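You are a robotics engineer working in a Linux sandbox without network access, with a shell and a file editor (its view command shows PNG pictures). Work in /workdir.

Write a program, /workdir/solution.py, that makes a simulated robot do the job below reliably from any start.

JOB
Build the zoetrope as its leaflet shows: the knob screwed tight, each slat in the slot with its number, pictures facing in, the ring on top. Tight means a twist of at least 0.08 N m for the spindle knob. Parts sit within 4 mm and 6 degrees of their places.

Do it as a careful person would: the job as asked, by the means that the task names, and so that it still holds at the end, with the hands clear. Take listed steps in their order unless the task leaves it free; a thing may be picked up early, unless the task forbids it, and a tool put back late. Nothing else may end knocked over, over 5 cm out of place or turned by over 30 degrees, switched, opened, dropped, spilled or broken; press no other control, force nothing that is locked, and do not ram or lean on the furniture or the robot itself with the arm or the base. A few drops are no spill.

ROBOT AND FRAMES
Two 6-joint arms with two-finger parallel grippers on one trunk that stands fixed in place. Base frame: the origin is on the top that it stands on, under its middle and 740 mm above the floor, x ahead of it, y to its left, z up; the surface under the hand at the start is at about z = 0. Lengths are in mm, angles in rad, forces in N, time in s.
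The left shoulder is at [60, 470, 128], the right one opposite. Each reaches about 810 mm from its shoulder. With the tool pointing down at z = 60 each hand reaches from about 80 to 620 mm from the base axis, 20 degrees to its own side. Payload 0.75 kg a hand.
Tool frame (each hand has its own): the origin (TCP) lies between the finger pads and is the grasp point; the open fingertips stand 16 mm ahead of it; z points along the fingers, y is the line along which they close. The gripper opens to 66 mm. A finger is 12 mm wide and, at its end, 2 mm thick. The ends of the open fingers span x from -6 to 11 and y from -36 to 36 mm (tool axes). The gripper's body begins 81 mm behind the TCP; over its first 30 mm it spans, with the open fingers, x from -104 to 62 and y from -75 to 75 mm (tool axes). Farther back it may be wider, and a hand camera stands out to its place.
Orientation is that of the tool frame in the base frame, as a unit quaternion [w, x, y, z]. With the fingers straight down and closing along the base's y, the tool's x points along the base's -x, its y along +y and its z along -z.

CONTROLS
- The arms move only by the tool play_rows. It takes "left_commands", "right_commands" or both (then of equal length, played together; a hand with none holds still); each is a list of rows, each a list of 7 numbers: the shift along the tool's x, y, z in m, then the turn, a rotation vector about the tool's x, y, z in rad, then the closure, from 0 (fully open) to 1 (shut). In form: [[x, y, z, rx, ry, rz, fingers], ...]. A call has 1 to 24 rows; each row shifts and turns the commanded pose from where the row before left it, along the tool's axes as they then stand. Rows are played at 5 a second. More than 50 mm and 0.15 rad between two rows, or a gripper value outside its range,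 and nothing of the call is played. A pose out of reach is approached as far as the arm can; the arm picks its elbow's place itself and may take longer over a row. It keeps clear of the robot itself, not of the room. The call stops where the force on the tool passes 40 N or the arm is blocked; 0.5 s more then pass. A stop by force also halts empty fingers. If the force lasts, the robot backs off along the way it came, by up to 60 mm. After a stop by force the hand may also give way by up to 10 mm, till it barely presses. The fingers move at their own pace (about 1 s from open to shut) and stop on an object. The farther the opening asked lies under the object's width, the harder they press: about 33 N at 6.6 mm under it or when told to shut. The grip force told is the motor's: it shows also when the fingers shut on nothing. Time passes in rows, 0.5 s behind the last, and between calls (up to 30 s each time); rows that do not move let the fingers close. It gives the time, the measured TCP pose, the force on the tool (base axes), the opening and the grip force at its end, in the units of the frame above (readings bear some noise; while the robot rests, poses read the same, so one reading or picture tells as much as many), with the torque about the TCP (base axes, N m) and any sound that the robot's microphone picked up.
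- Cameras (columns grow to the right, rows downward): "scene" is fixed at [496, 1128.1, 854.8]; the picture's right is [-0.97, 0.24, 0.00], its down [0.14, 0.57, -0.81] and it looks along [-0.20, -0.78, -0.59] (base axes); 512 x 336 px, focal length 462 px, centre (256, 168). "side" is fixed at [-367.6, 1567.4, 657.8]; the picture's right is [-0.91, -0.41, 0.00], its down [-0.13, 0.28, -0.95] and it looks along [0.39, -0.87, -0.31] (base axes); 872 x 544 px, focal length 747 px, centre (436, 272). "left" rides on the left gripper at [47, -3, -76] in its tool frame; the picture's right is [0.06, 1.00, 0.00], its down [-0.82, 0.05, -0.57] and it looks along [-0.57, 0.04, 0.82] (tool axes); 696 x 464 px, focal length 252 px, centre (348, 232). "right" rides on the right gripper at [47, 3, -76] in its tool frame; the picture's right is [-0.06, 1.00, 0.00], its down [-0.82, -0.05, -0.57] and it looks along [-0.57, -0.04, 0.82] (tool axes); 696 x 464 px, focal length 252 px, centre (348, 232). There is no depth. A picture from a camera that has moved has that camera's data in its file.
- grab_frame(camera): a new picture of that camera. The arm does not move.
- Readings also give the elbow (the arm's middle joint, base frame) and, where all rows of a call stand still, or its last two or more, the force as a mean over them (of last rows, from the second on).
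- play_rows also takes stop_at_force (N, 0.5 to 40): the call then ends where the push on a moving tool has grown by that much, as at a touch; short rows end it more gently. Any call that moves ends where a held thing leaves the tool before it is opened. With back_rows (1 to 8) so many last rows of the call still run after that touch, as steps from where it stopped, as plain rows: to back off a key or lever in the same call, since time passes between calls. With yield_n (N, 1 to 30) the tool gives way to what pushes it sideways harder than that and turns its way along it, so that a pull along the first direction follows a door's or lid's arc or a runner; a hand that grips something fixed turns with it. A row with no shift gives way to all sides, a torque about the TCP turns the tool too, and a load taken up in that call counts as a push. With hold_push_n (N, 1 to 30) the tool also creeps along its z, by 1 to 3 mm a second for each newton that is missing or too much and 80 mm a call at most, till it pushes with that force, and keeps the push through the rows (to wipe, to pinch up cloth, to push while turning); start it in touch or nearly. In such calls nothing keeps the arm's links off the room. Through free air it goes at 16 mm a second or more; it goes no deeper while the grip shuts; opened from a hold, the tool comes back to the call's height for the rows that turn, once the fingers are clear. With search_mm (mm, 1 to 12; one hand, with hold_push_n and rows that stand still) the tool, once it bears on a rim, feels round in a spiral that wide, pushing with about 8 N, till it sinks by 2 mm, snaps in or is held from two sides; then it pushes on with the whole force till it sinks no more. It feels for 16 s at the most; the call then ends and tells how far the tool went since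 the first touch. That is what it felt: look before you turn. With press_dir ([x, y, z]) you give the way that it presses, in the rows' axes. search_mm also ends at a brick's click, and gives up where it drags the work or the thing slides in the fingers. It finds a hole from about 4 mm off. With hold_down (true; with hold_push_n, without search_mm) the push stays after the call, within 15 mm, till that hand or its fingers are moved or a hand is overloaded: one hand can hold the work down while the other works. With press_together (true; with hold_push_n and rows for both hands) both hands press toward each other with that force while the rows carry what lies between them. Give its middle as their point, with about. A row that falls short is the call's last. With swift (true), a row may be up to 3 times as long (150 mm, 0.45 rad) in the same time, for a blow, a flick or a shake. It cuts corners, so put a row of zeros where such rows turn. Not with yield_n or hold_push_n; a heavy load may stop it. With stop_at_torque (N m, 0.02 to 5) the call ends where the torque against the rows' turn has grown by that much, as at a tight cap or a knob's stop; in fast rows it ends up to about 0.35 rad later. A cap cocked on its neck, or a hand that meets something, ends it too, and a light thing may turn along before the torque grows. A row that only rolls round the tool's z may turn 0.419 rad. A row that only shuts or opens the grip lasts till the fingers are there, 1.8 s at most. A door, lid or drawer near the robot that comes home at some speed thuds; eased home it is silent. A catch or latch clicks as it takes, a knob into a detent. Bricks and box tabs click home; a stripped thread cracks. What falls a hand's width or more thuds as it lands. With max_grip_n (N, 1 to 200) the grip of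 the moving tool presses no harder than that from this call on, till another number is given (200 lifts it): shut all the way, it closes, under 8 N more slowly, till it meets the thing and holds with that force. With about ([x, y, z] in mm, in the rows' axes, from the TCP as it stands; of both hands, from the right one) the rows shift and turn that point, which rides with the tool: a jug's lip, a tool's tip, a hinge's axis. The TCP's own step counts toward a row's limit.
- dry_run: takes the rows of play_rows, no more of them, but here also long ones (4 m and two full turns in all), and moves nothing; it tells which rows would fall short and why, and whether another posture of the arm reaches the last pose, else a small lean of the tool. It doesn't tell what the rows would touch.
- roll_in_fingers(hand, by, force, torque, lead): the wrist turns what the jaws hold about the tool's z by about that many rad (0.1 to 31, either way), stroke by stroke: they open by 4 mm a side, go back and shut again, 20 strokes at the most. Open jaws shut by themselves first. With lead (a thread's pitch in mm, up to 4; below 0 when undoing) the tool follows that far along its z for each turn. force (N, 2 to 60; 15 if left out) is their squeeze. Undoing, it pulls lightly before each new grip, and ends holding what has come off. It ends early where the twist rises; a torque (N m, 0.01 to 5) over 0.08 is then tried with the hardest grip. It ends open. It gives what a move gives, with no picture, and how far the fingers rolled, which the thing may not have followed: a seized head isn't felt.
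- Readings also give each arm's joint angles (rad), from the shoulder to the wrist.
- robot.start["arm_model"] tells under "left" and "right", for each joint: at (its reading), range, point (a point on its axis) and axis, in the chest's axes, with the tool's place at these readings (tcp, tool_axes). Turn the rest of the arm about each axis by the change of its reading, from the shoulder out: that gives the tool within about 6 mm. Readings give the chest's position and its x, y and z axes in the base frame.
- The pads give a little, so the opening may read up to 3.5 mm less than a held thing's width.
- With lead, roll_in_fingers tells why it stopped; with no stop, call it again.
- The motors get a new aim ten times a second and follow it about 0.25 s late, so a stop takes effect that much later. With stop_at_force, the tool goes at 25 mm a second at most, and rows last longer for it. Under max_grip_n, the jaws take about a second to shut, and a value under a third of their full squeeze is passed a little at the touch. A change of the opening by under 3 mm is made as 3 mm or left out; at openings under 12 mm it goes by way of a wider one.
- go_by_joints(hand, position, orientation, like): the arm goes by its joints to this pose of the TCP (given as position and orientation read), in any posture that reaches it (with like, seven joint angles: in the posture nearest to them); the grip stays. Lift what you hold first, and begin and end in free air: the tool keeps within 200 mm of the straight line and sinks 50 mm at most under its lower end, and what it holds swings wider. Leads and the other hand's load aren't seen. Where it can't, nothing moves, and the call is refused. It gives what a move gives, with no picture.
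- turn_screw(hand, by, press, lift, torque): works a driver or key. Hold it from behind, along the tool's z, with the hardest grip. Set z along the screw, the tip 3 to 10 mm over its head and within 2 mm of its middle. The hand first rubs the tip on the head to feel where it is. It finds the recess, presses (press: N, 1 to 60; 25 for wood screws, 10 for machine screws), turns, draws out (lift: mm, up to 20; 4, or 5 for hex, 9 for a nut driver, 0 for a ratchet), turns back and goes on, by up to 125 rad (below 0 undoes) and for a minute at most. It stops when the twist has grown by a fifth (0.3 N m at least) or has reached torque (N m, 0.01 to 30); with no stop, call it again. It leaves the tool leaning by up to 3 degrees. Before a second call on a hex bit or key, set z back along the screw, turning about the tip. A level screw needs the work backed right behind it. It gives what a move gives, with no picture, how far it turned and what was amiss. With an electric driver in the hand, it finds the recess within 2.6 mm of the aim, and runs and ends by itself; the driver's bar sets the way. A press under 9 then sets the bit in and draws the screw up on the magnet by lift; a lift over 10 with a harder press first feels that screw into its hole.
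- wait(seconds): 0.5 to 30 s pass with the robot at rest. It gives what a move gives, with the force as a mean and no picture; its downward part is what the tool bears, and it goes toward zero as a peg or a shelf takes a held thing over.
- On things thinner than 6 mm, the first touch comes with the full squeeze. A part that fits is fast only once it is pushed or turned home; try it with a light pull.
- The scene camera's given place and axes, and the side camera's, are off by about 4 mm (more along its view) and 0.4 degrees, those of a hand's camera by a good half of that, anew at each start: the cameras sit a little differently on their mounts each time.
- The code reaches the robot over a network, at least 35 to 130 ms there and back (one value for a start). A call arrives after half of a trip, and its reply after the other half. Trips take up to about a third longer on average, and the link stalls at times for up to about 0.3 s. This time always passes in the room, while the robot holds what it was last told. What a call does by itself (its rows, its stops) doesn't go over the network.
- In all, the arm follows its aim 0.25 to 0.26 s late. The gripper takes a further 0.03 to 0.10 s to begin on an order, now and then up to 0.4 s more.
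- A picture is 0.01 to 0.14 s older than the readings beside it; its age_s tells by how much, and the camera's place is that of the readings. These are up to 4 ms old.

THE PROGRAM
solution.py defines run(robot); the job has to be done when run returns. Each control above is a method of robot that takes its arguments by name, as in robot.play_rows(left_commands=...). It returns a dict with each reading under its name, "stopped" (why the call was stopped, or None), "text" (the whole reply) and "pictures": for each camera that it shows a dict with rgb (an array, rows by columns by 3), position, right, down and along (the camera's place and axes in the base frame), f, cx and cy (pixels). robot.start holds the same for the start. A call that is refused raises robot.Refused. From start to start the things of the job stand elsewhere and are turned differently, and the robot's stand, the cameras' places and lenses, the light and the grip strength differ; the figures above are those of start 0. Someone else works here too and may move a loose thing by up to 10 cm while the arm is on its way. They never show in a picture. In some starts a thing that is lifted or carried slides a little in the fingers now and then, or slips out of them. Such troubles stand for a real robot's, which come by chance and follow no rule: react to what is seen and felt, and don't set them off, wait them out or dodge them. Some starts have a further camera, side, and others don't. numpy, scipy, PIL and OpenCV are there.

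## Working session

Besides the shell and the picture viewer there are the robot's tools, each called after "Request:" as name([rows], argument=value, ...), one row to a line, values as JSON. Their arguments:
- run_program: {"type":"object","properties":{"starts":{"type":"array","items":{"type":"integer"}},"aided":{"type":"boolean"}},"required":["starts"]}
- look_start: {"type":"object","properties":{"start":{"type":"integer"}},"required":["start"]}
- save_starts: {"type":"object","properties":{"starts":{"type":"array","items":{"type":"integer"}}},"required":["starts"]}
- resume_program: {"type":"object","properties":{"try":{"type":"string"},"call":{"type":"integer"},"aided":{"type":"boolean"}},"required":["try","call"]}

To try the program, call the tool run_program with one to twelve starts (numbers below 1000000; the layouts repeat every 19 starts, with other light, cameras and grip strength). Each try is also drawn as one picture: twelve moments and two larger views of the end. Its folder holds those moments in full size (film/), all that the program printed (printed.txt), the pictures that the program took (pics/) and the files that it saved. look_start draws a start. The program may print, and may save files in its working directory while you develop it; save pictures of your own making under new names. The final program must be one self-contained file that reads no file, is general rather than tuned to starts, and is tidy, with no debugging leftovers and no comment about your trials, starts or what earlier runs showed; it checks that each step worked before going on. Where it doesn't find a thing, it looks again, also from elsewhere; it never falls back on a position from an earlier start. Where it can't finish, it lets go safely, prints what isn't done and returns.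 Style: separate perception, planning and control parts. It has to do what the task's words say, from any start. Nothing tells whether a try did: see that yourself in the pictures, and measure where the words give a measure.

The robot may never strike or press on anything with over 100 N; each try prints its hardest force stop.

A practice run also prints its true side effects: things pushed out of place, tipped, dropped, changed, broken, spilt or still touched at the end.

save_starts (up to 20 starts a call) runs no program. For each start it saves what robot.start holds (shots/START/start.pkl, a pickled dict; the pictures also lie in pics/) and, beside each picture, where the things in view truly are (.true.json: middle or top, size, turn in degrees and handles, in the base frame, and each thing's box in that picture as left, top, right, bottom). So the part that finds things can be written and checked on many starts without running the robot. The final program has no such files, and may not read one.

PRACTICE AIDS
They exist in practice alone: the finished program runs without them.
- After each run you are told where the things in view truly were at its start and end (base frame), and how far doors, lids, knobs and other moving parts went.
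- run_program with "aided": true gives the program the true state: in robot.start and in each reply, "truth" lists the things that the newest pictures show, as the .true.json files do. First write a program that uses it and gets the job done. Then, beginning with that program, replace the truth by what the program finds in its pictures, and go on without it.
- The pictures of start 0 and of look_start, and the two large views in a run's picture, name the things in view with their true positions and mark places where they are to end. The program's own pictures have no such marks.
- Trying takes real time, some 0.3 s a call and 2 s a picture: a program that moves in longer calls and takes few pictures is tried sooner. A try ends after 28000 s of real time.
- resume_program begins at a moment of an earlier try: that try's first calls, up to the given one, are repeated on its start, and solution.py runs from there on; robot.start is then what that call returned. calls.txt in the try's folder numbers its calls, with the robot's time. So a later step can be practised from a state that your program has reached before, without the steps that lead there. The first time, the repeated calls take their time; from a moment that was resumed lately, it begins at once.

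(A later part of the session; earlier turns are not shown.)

```bash
cd /workdir; ls -la . src dev runs; wc -l src/*
```

```text
.:
total 48
drwxr-xr-x  9 agent agent 4096 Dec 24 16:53 .
drwxr-xr-x 22 root  root  4096 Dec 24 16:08 ..
drwxr-xr-x  2 agent agent 4096 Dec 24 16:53 dev
drwxr-xr-x  2 agent agent 4096 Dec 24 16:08 pics
drwxr-xr-x  7 agent agent 4096 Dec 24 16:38 runs
drwxr-xr-x 21 agent agent 4096 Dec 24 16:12 shots
-rw-r--r--  1 agent agent 6255 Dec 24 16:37 solution.py
drwxr-xr-x  2 agent agent 4096 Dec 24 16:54 src
drwxr-xr-x  3 agent agent 4096 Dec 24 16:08 start0
drwxr-xr-x  2 agent agent 4096 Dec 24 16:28 tmp

dev:
total 68
drwxr-xr-x 2 agent agent 4096 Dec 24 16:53 .
drwxr-xr-x 9 agent agent 4096 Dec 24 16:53 ..
-rw-r--r-- 1 agent agent 2112 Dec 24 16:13 base0.py
-rw-r--r-- 1 agent agent 2619 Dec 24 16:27 cal1.py
-rw-r--r-- 1 agent agent 2849 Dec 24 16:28 cal2.py
-rw-r--r-- 1 agent agent 2612 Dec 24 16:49 cal3.py
-rw-r--r-- 1 agent agent 3568 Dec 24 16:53 cal4.py
-rw-r--r-- 1 agent agent  877 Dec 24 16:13 e1.py
-rw-r--r-- 1 agent agent  750 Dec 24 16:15 e2.py
-rw-r--r-- 1 agent agent 2027 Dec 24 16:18 e3.py
-rw-r--r-- 1 agent agent 1951 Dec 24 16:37 e4.py
-rw-r--r-- 1 agent agent 1320 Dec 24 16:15 kin0.py
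-rw-r--r-- 1 agent agent 1410 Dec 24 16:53 load.py
-rw-r--r-- 1 agent agent  872 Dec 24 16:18 log0.py
-rw-r--r-- 1 agent agent 1125 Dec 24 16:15 mont.py
-rw-r--r-- 1 agent agent 4635 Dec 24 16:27 vis0.py

runs:
total 28
drwxr-xr-x 7 agent agent 4096 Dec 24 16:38 .
drwxr-xr-x 9 agent agent 4096 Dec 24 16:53 ..
drwxr-xr-x 4 agent agent 4096 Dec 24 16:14 002_start1
drwxr-xr-x 4 agent agent 4096 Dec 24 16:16 003_start4
drwxr-xr-x 4 agent agent 4096 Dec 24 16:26 004_start4
drwxr-xr-x 4 agent agent 4096 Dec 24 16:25 004_start7
drwxr-xr-x 4 agent agent 4096 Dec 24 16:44 005_start2

src:
total 36
drwxr-xr-x 2 agent agent 4096 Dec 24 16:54 .
drwxr-xr-x 9 agent agent 4096 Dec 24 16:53 ..
-rw-r--r-- 1 agent agent 7164 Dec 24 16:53 10_geometry.py
-rw-r--r-- 1 agent agent 7930 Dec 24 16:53 20_edges.py
-rw-r--r-- 1 agent agent 3312 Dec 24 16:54 25_shapes.py
-rw-r--r-- 1 agent agent 5123 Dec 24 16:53 40_filter.py
  181 src/10_geometry.py
  156 src/20_edges.py
   68 src/25_shapes.py
  103 src/40_filter.py
  508 total
```

```bash
cd /workdir; cat src/10_geometry.py src/20_edges.py
```

```text
"""Builds the zoetrope: bearing, disc, spacer and knob on the spindle, twelve slats, then the ring.

Lengths are in mm and angles in rad. A pose is a 4 x 4 matrix in the base frame. A twist is a
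turn about a pose's own origin (three numbers, base axes) followed by a shift (three numbers).
"""
import itertools
import math
from collections import namedtuple

import cv2
import numpy as np
from scipy.spatial.transform import Rotation

# ======================================================================================
# Geometry
# ======================================================================================

DEG = math.pi / 180
X, Y, Z = np.eye(3)
SIDES = ("left", "right")


def turn(vector):
    """Rotation matrix of a rotation vector."""
    return cv2.Rodrigues(np.array(vector, float))[0]


def turn_of(matrix):
    """Rotation vector of a rotation matrix."""
    return Rotation.from_matrix(matrix).as_rotvec()


def unit(vector):
    vector = np.asarray(vector, float)
    return vector / np.maximum(np.linalg.norm(vector, axis=-1, keepdims=True), 1e-12)


def length(vector):
    return float(np.linalg.norm(vector))


def wrapped(angle, period=2 * math.pi):
    return (angle + period / 2) % period - period / 2


def heading(vector):
    return math.atan2(vector[1], vector[0])


def toward(angle):
    return np.array([math.cos(angle), math.sin(angle), 0.0])


def pose(position=(0, 0, 0), axes=None):
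    result = np.eye(4)
    result[:3, 3] = position
    if axes is not None:
        result[:3, :3] = axes
    return result


def inverse(frame):
    return pose(-frame[:3, :3].T @ frame[:3, 3], frame[:3, :3].T)


def carry(frame, points):
    """Points given in a frame, expressed in the frame's parent."""
    return np.asarray(points, float) @ frame[:3, :3].T + frame[:3, 3]


def shifted(frame, shift):
    return pose(frame[:3, 3] + shift, frame[:3, :3])


def twisted(frame, twist):
    return pose(frame[:3, 3] + twist[3:], turn(twist[:3]) @ frame[:3, :3])


def twist_between(first, second):
    return np.r_[turn_of(second[:3, :3] @ first[:3, :3].T), second[:3, 3] - first[:3, 3]]


def turned_about(point, vector):
    """The motion that turns everything about a point."""
    axes = turn(vector)
    return pose(point - axes @ point, axes)


def turn_onto(first, second):
    """The least rotation that takes one direction onto another."""
    axis = np.cross(first, second)
    return turn(unit(axis) * math.atan2(length(axis), float(np.dot(first, second))))


def tilt_of(frame):
    return math.acos(min(1.0, max(-1.0, frame[2, 2])))


def cross_matrix(v):
    return np.array([[0, -v[2], v[1]], [v[2], 0, -v[0]], [-v[1], v[0], 0]])


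def tool_axes(yaw, lean=0.0, bank=0.0):
    """Fingers down with the camera looking toward the heading yaw; lean swings the fingers that way."""
    return turn(yaw * Z) @ turn(-lean * Y) @ turn(bank * X) @ np.diag([-1.0, 1.0, -1.0])


def spread(turns, shifts):
    """Covariance of a twist from its standard deviations."""
    return np.diag(np.r_[np.broadcast_to(turns, 3), np.broadcast_to(shifts, 3)] ** 2)


class Chain:
    """An arm's six joints, taken from the robot's own model, and the errors that it may have."""

    USED = [0, 1, 3, 4, 5, 6]
    # Joint zeros, sag under gravity, tilts of the axes, shifts of the links, the camera's mount.
    ERRORS = np.r_[np.array([0.8, 0.8, 0.8, 2, 2, 2]) * DEG, np.full(6, 0.25 * DEG), np.full(18, 0.25 * DEG),
                   np.full(3, 2.0), np.full(15, 0.8), np.full(3, 0.25 * DEG), np.full(3, 2.5)]
    MOUNT = slice(48, 54)

    def __init__(self, model, chest):
        at = np.array(model["at"])[self.USED]
        self.limits = np.array(model["range"])[self.USED]
        self.points = carry(chest, np.array(model["point"])[self.USED])
        self.axes = unit(np.array(model["axis"])[self.USED]) @ chest[:3, :3].T
        self.home = chest @ pose(model["tcp"], Rotation.from_matrix(np.array(model["tool_axes"]).T).as_matrix())
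        self.home, self.points, self.axes, _ = self.walk(-at)
        self.shoulder = self.points[1]
        upper = self.points[2] - self.shoulder
        self.upper, self.kink = length(upper), math.atan2(upper[0], upper[2])
        self.fore = length(self.points[4] - self.points[2])
        self.hand = length(self.home[:3, 3] - self.points[4])

    def walk(self, joints, errors=None):
        """The tool's pose, and each joint's point, axis and link rotation."""
        frame, points, axes, links = np.eye(4), [], [], []
        for j in range(6):
            links.append(frame[:3, :3])
            if errors is not None:
                slip = turned_about(self.points[j], errors[12 + 3 * j:15 + 3 * j])
                frame = frame @ shifted(slip, errors[30 + 3 * j:33 + 3 * j])
            points.append(carry(frame, self.points[j]))
            axes.append(frame[:3, :3] @ self.axes[j])
            frame = frame @ turned_about(self.points[j], self.axes[j] * joints[j])
        return frame @ self.home, np.array(points), np.array(axes), links

    def forward(self, joints):
        return self.walk(joints)[0]

    def jacobian(self, joints, point):
        """Twist at a point per unit of each joint."""
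        _, points, axes, _ = self.walk(joints)
        return np.r_[axes.T, np.cross(axes, point - points).T]

    def distortion(self, joints, errors):
        """The motion from the tool's read pose to its true one, and its twist (at the origin) per error."""
        ideal, points, axes, _ = self.walk(joints)
        lever = np.cross(points - ideal[:3, 3], axes)[:, 2] / np.array([500, 500, 500, 200, 200, 200])
        real, points, axes, links = self.walk(joints + errors[:6] + errors[6:12] * lever, errors)
        screws = np.r_[axes.T, np.cross(points, axes).T]
        tilts = [np.r_[link, cross_matrix(point) @ link] for link, point in zip(links, points)]
        shifts = [np.r_[np.zeros((3, 3)), link] for link in links]
        return real @ inverse(ideal), np.hstack([screws, screws * lever] + tilts + shifts + [np.zeros((6, 6))])

    def solve(self, tool, margin=0.0):
        """Joint angles for a pose with the elbow up, or None where a joint is within margin of its end."""
        wrist = tool[:3, 3] - self.hand * tool[:3, 2] - self.shoulder
        cosine = (wrist @ wrist - self.upper ** 2 - self.fore ** 2) / (2 * self.upper * self.fore)
        if abs(cosine) > 1 or math.acos(cosine) < 2 * margin:
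            return None
        bend, yaw = math.acos(cosine), heading(wrist)
        lift = math.atan2(math.hypot(*wrist[:2]), wrist[2]) - self.kink
        lift -= math.atan2(self.fore * math.sin(bend), self.upper + self.fore * cosine)
        rest = (turn(yaw * Z) @ turn((lift + bend + self.kink) * Y)).T @ tool[:3, :3] @ self.home[:3, :3].T
        joints = np.array([yaw, lift, bend + self.kink, math.atan2(rest[1, 2], rest[0, 2]),
                           math.acos(min(1.0, rest[2, 2])), math.atan2(rest[2, 1], -rest[2, 0])])
        joints[[0, 3, 5]] *= np.sign(self.axes[[0, 3, 5], 2])
        if (joints < self.limits[:, 0] + margin).any() or (joints > self.limits[:, 1] - margin).any():
            return None
        return joints


# ======================================================================================
# Perception: pictures, and fitting a part's outline to their edges
# ======================================================================================

CAMERA = {"left": pose((47.05, -3, -76), turn((-0.4905, -0.4618, 1.4590))),
          "right": pose((47.05, 3, -76), turn((-0.4688, -0.4971, 1.5748)))}

# Colour weights whose sum rises across an edge, from the inside of a thing to its outside.
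ANY_STEP = np.zeros(3)
OUT_OF_DARK = np.full(3, 1 / 3)
OUT_OF_GREEN = np.array([1.0, -0.5, 0.0])
OUT_OF_RED = np.array([-0.25, 0.7, 0.0])
OUT_OF_BRASS = np.array([0.0, -0.25, 0.8])
OUT_OF_WHITE = np.array([0.0, -0.2, -0.6])

Outline = namedtuple("Outline", "points tangents outward contrast weight")
Fit = namedtuple("Fit", "pose information gradient share count")


def edge(points, tangents, outward, contrast, weight=1.0, keep=slice(None)):
    count = len(points)
    parts = [np.broadcast_to(part, (count, 3)) for part in (points, tangents, outward, contrast)]
    return Outline(*(part[keep] for part in parts + [np.full(count, weight)]))


def line_edge(first, second, outward, contrast, count, weight=1.0, inset=0.12):
    first, second = np.asarray(first, float), np.asarray(second, float)
    points = first + np.linspace(inset, 1 - inset, count)[:, None] * (second - first)
    return edge(points, unit(second - first), outward, contrast, weight)


def rim(count):
    angles = np.arange(count) * 2 * math.pi / count
    return np.c_[np.cos(angles), np.sin(angles), np.zeros(count)]


def circle_edge(radius, height, contrast, count, weight=1.0, eye=None, half=0):
    """A circle round the z axis; half is 1 for the part whose wall faces the eye and -1 for the rest."""
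    radial = rim(count)
    keep = half * (radial @ eye - radius) > 0.08 * length(eye[:2]) if half else slice(None)
    return edge(radial * radius + height * Z, np.cross(Z, radial), radial, contrast, weight, keep)


def flank_edges(radius, low, high, contrast, count, eye, weight=1.0):
    """The two lines along which a cylinder's wall turns away from the eye."""
    if length(eye[:2]) < 2 * radius:
        return []
    swing = math.acos(radius / length(eye[:2]))
    radials = [toward(heading(eye) + sign * swing) for sign in (1, -1)]
    return [line_edge(radius * r + low * Z, radius * r + high * Z, r, contrast, count, weight) for r in radials]


def joined(edges):
    return Outline(*(np.concatenate(parts) for parts in zip(*edges)))


def placed(outline, frame):
    axes = frame[:3, :3].T
    return outline._replace(points=carry(frame, outline.points), tangents=outline.tangents @ axes,
                            outward=outline.outward @ axes)


class View:
    """One picture with its camera's pose, and a mask of what is known to be hidden in it."""

    def __init__(self, picture, camera):
        self.rgb = picture["rgb"].astype(np.float32)
        self.focal = picture["f"]
        self.centre = np.array([picture["cx"], picture["cy"]]) - 0.5
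        self.camera = camera
        self.hidden = np.zeros(self.rgb.shape[:2], np.uint8)

    @property
    def eye(self):
        return self.camera[:3, 3]

    def project(self, points):
        local = (np.asarray(points, float) - self.eye) @ self.camera[:3, :3]
        return local[..., :2] / np.maximum(local[..., 2:], 1.0) * self.focal + self.centre

    def rays(self, pixels):
        flat = (np.asarray(pixels, float) - self.centre) / self.focal
        return np.concatenate([flat, np.ones(flat.shape[:-1] + (1,))], -1) @ self.camera[:3, :3].T

    def at_height(self, pixels, height):
        rays = self.rays(pixels)
        return self.eye + rays * (height - self.eye[2]) / np.minimum(rays[..., 2:], -1e-3)

    def sample(self, pixels, image=None):
        pixels = np.asarray(pixels, np.float32)
        return cv2.remap(self.rgb if image is None else image, pixels[..., 0], pixels[..., 1], cv2.INTER_CUBIC,
                         borderMode=cv2.BORDER_REPLICATE)

    def shows(self, pixels, border=4):
        rows, columns = self.hidden.shape
        inside = ((pixels > border) & (pixels < (columns - 1 - border, rows - 1 - border))).all(-1)
        spots = np.clip(np.round(pixels), 0, (columns - 1, rows - 1)).astype(int)
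        return inside & (self.hidden[spots[..., 1], spots[..., 0]] == 0)

    def hide(self, points, border=2):
        """Marks the picture of a convex body as hidden."""
        hull = cv2.convexHull(np.round(np.clip(self.project(points), -3000, 3000)).astype(np.int32))
        cv2.fillConvexPoly(self.hidden, hull, 1)
        if border:
            cv2.polylines(self.hidden, [hull], True, 1, 2 * border)

    def steps(self, pixels, normals, contrast, reach):
        """How far along its normal the best edge lies from each pixel, and how strong it is."""
        offsets = np.arange(-reach - 1.0, reach + 1.01, 0.5)
        profile = self.sample(pixels[:, None] + offsets[None, :, None] * normals[:, None])
        change, offsets = profile[:, 2:] - profile[:, :-2], offsets[1:-1]
        strength = np.where(contrast.any(1)[:, None], np.einsum("nsc,nc->ns", change, contrast),
                            np.linalg.norm(change, axis=2) / 2)
        before, peak, after = strength[:, :-2], strength[:, 1:-1], strength[:, 2:]
        nearness = np.exp(-0.5 * (offsets[1:-1] / reach) ** 2)
        score = np.where((peak >= before) & (peak >= after), peak, 0)
        best = np.arange(len(pixels)), (score * nearness).argmax(1)
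        bend = np.minimum(before[best] - 2 * peak[best] + after[best], -1e-6)
        return offsets[1:-1][best[1]] + np.clip(0.25 * (before[best] - after[best]) / bend, -0.5, 0.5), score[best]


def edge_terms(view, outline, origin, reach, floor=5.0):
    """For a placed outline: each visible point's gap to the picture's edge, its slope by a twist, its weight."""
    outline = Outline(*(part[view.shows(view.project(outline.points))] for part in outline))
    if not len(outline.points):
        return np.zeros(0), np.zeros((0, 6)), np.zeros(0)
    pixels = view.project(outline.points)
    along = unit(view.project(outline.points + 0.1 * outline.tangents) - pixels)
    normals = np.c_[-along[:, 1], along[:, 0]]
    normals *= np.where(((view.project(outline.points + 0.1 * outline.outward) - pixels) * normals).sum(1) < 0,
                        -1, 1)[:, None]
    gaps, strength = view.steps(pixels, normals, outline.contrast, reach)
    by_shift = np.stack([((view.project(outline.points + 0.01 * axis) - pixels) * normals).sum(1) * 100
                         for axis in (X, Y, Z)], 1)
    slopes = np.c_[np.cross(outline.points - origin, by_shift), by_shift]
    return gaps, slopes, outline.weight * np.clip(strength / floor - 1, 0, 1)


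def fit_outline(views, shape, start, covariance, reaches=(3, 2, 1.5, 1.5), guess=None):
    """The pose near start at which shape(eye) lies best on the edges in the views."""
    prior, current = np.linalg.inv(covariance), start if guess is None else guess
    for reach in reaches:
        terms = [edge_terms(view, placed(shape(carry(inverse(current), view.eye)), current), current[:3, 3], reach)
                 for view in views]
        gaps, slopes, weights = (np.concatenate(parts) for parts in zip(*terms))
        away, step = twist_between(start, current), np.zeros(6)
        for scale in (reach, reach / 2, reach / 3, reach / 4):
            robust = weights / (1 + ((gaps - slopes @ step) / scale) ** 2) ** 2 / max(0.45, reach / 5) ** 2
            information = slopes.T @ (slopes * robust[:, None])
            step = np.linalg.solve(information + prior, slopes.T @ (robust * gaps) - prior @ away)
        current = twisted(current, step)
    misfit = gaps - slopes @ step
    good = int(((np.abs(misfit) < 0.8) & (weights > 0)).sum())
    return Fit(current, information, slopes.T @ (robust * misfit), good / max(len(gaps), 1), good)
```

```bash
cd /workdir; cat src/25_shapes.py src/40_filter.py; cat dev/load.py dev/log0.py
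```

```text
# ======================================================================================
# Perception: the parts and their outlines, each in its own frame (z up its axis from its underside)
# ======================================================================================

FOOT_RADIUS, FOOT_RIM, COLLAR_RADIUS, COLLAR_TOP = 61.6, 9.7, 12.4, 35.4
SPINDLE_RADIUS, SPINDLE_TOP = 3.87, 95.0
DISC_RADIUS, RIM_INNER, RIM_TOP, HUB_RADIUS, HUB_TOP, BORE = 78.0, 60.15, 16.0, 11.85, 26.0, 4.3
SLOT_RADIUS, SLOT_LENGTH, SLOT_WIDTH = 68.15, 30.8, 3.5
FINGER_TIP, PAD_MIDDLE, FULL_GAP = 16.0, 3.5, 66.0


def finger_outline(gap):
    edges = []
    for mirror in (np.array([1, 1, 1]), np.array([1, -1, 1])):
        for first, second, outward, count in (((12.9, 10.8, -4), (9, 1.6, 16), (1, 0.3, 0.3), 12),
                                              ((9, 0, 16), (-0.96, 0, 16), (0, -1, 0.3), 8),
                                              ((-0.96, 0, 16), (-7.87, 1.8, -4), (-0.3, -1, 0), 12)):
            ends = [(np.array(end) + Y * gap / 2) * mirror for end in (first, second)]
            edges.append(line_edge(*ends, np.array(outward) * mirror, OUT_OF_DARK, count, inset=0.15))
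    return joined(edges)


def finger_hulls(gap):
    """Two convex bodies for each finger that together cover its picture."""
    tip = [(9, 0, 16), (9, 1.6, 16), (-1, 0, 16), (-20, 4, -40), (20, 4, -40), (20, 27, -40), (-20, 27, -40)]
    root = [(24, 2, -42), (24, 30, -42), (-20, 2, -42), (20, 2, -66), (20, 30, -66), (-20, 2, -66)]
    return [(np.array(body) + Y * gap / 2) * (1, sign, 1) for sign in (1, -1) for body in (tip, root)]


def foot_base_outline(eye):
    return joined([circle_edge(FOOT_RADIUS, 0, OUT_OF_GREEN, 120, 0.5, eye, 1),
                   circle_edge(FOOT_RADIUS, FOOT_RIM, OUT_OF_GREEN, 120, 1.0, eye, -1)])


def spindle_outline(eye, bare_from):
    return joined(flank_edges(SPINDLE_RADIUS, bare_from + 3, SPINDLE_TOP - 8, ANY_STEP, 14, eye, 0.5)
                  + [circle_edge(SPINDLE_RADIUS - 1, SPINDLE_TOP, ANY_STEP, 12, 0.2, eye, -1)])


def foot_outline(eye):
    return joined([foot_base_outline(eye), spindle_outline(eye, COLLAR_TOP),
                   circle_edge(COLLAR_RADIUS, COLLAR_TOP, ANY_STEP, 32, 0.7, eye, 1)])


def slot_frame(number):
    """A slot's mouth in the disc's frame (slot 12 lies along x): x outward, z up."""
    angle = -number * math.pi / 6
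    return pose(SLOT_RADIUS * toward(angle) + RIM_TOP * Z, turn(angle * Z))


def slot_outline(number):
    half_x, half_y = X * SLOT_WIDTH / 2, Y * SLOT_LENGTH / 2
    edges = [line_edge(s * half_x - half_y, s * half_x + half_y, s * X, OUT_OF_DARK, 6) for s in (1, -1)]
    edges += [line_edge(s * half_y - half_x, s * half_y + half_x, s * Y, OUT_OF_DARK, 2, inset=0.4) for s in (1, -1)]
    return placed(joined(edges), slot_frame(number))


SLOT_OUTLINES = {number: slot_outline(number) for number in range(1, 13)}


def disc_outline(eye, slots=range(1, 13), bare_hub=True):
    edges = [SLOT_OUTLINES[number] for number in slots]
    edges += [circle_edge(DISC_RADIUS, RIM_TOP, ANY_STEP, 96, 0.3), circle_edge(RIM_INNER, RIM_TOP, ANY_STEP, 72, 0.3)]
    if bare_hub:
        edges += [circle_edge(BORE, HUB_TOP, OUT_OF_DARK, 16), circle_edge(HUB_RADIUS, HUB_TOP, ANY_STEP, 24, 0.5)]
    return joined(edges)


# ======================================================================================
# Perception: calibrating the arms against the things that their cameras see
# ======================================================================================

class Calibration:
    """A Kalman filter over both arms' errors and the poses of the landmarks (the foot and the disc)."""

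    PICTURE_NOISE = spread(0.06 * DEG, 0.15)

    def __init__(self, chains):
        self.chains = chains
        size = len(Chain.ERRORS)
        self.block = {"left": slice(0, size), "right": slice(size, 2 * size),
                      "foot": slice(2 * size, 2 * size + 6), "disc": slice(2 * size + 6, 2 * size + 12)}
        self.errors = {side: np.zeros(size) for side in SIDES}
        self.landmarks = {}
        self.covariance = np.diag(np.r_[Chain.ERRORS, Chain.ERRORS, np.ones(12)] ** 2)

    def mount(self, side):
        """The camera's pose in its tool's frame."""
        return twisted(CAMERA[side], self.errors[side][Chain.MOUNT])

    def true_tool(self, side, joints, read):
        return self.chains[side].distortion(joints, self.errors[side])[0] @ read

    def joints_for(self, side, tool, margin=0.0):
        """The joint readings at which the tool truly is at this pose, or None."""
        chain, read = self.chains[side], tool
        for _ in range(3):
            joints = chain.solve(read)
            if joints is None:
                return None
            read = inverse(chain.distortion(joints, self.errors[side])[0]) @ tool
        return chain.solve(read, margin)

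    def refresh(self, view):
        """Gives a hand's view the poses that follow from the present estimate."""
        view.tool = self.true_tool(view.side, view.joints, view.read)
        view.camera = view.tool @ self.mount(view.side)
        return view

    def set_landmark(self, name, frame, covariance):
        block = self.block[name]
        self.landmarks[name] = frame
        self.covariance[block, :] = self.covariance[:, block] = 0
        self.covariance[block, block] = covariance

    def loosen(self, name, covariance):
        self.covariance[self.block[name], self.block[name]] += covariance

    def sensitivity(self, view, point, name=None):
        """How the apparent pose of a thing at this point changes with the state, and the picture's own noise."""
        def moved_to_point(origin):
            return np.block([[np.eye(3), np.zeros((3, 3))], [cross_matrix(origin - point), np.eye(3)]])

        arm = moved_to_point(np.zeros(3)) @ self.chains[view.side].distortion(view.joints, self.errors[view.side])[1]
        from_eye = moved_to_point(view.eye)
        arm[:, Chain.MOUNT] = from_eye @ np.kron(np.eye(2), view.tool[:3, :3])
        slopes = np.zeros((6, len(self.covariance)))
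        slopes[:, self.block[view.side]] = -arm
        if name:
            slopes[:, self.block[name]] = np.eye(6)
        return slopes, from_eye @ self.PICTURE_NOISE @ from_eye.T

    def doubt(self, view, point, name=None):
        """Covariance of the pose at which a thing appears in a view."""
        slopes, noise = self.sensitivity(view, point, name)
        return slopes @ self.covariance @ slopes.T + noise

    def observe(self, view, name, fit):
        """Learns from a landmark's fit. False where it disagrees too much with what is known."""
        slopes, noise = self.sensitivity(view, fit.pose[:3, 3], name)
        noise = noise + 0.002 * slopes @ self.covariance @ slopes.T
        return self.update(fit, twist_between(self.landmarks[name], fit.pose), slopes, noise)

    def observe_fingers(self, side, fit):
        """Learns the mount from a fit of the fingers, made in the tool's frame."""
        slopes = np.zeros((6, len(self.covariance)))
        slopes[:, self.block[side]][:, Chain.MOUNT] = -np.block(
            [[np.eye(3), np.zeros((3, 3))], [cross_matrix(self.mount(side)[:3, 3]), np.eye(3)]])
        return self.update(fit, twist_between(np.eye(4), fit.pose), slopes, spread(1 * DEG, 0.3))

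    def update(self, fit, surprise, slopes, noise):
        values, vectors = np.linalg.eigh(fit.information)
        known = values > 1e-6
        root = (vectors[:, known] * np.sqrt(values[known])).T
        surprise = root @ surprise + vectors[:, known].T @ fit.gradient / np.sqrt(values[known])
        slopes = root @ slopes
        variance = slopes @ self.covariance @ slopes.T + root @ noise @ root.T + np.eye(len(root))
        self.misfit = float(surprise @ np.linalg.solve(variance, surprise))
        if self.misfit > 60:
            return False
        gain = np.linalg.solve(variance * max(1.0, self.misfit / 15), slopes @ self.covariance).T
        change = gain @ surprise
        self.covariance = self.covariance - gain @ slopes @ self.covariance
        self.covariance = (self.covariance + self.covariance.T) / 2
        for side in SIDES:
            self.errors[side] = self.errors[side] + change[self.block[side]]
        for name, frame in self.landmarks.items():
            self.landmarks[name] = twisted(frame, change[self.block[name]])
        return True
import os, glob, pickle
os.environ['OMP_NUM_THREADS']='1'; os.environ['OPENBLAS_NUM_THREADS']='1'
for _f in sorted(glob.glob('/workdir/src/*.py')): exec(compile(open(_f).read(), _f, 'exec'))
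np.set_printoptions(precision=2, suppress=True, linewidth=220)
def overlay(v, items, box=None, k=2, gamma=1):
    im = cv2.resize((255*(v.rgb/255)**gamma).astype(np.uint8), None, fx=k, fy=k, interpolation=cv2.INTER_CUBIC)
    for P, col in zip(items, [(0,255,255),(255,0,255),(0,0,255),(0,255,0)]*9):
        for p in v.project(P):
            if np.all(np.abs(p) < 5000): cv2.circle(im, (int((p[0] + .5) * k), int((p[1] + .5) * k)), 1, col, -1)
    if box is not None:
        x0,y0,x1,y1=[int(b) for b in box]; im=cv2.copyMakeBorder(im,400*k,400*k,400*k,400*k,cv2.BORDER_CONSTANT)[(y0+400)*k:(y1+400)*k, (x0+400)*k:(x1+400)*k]
    return im
def around(v,p,r): u=np.clip(v.project(p),-100,800).astype(int); return (u[0]-r,u[1]-r,u[0]+r,u[1]+r)
def sheet(ims, cols, out='/workdir/tmp/m.png', scale=1):
    h=max(i.shape[0] for i in ims); w=max(i.shape[1] for i in ims); M=np.zeros((h*((len(ims)+cols-1)//cols),w*cols,3),np.uint8)
    for j,i in enumerate(ims): M[j//cols*h:j//cols*h+i.shape[0],j%cols*w:j%cols*w+i.shape[1]]=i
    if scale!=1: M=cv2.resize(M,None,fx=scale,fy=scale,interpolation=cv2.INTER_AREA)
    cv2.imwrite(out,M[...,::-1])
def pts(shape,T,v): return placed(shape(carry(inverse(T),v.eye)),T).points
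LOG = []
class Spy:
    def __init__(s, robot): s.robot = robot; s.start = robot.start; s.Refused = robot.Refused; LOG.append(('start', {}, robot.start, None))
    def __getattr__(s, n):
        def f(**k):
            r = getattr(s.robot, n)(**k); LOG.append((n, k, r, s.__dict__.get('tag'))); return r
        return f
def dump(): pickle.dump(LOG, open('log.pkl', 'wb'))
def truth(r, name): return [t for t in r['truth'] if name in t['name']]
CAM = {'left': (np.array([47, -3, -76.]), np.array([[0.06, 1, 0], [-0.82, 0.05, -0.57], [-0.57, 0.04, 0.82]]).T),
       'right': (np.array([47, 3, -76.]), np.array([[-0.06, 1, 0], [-0.82, -0.05, -0.57], [-0.57, -0.04, 0.82]]).T)}
def look(side, P, R, d, u=348, v=100):
    c, Rc = CAM[side]; ray = Rc @ np.array([(u - 348) / 251.5, (v - 232) / 251.5, 1]); ray /= np.linalg.norm(ray)
    return np.array(P) - R @ (c + d * ray)
```

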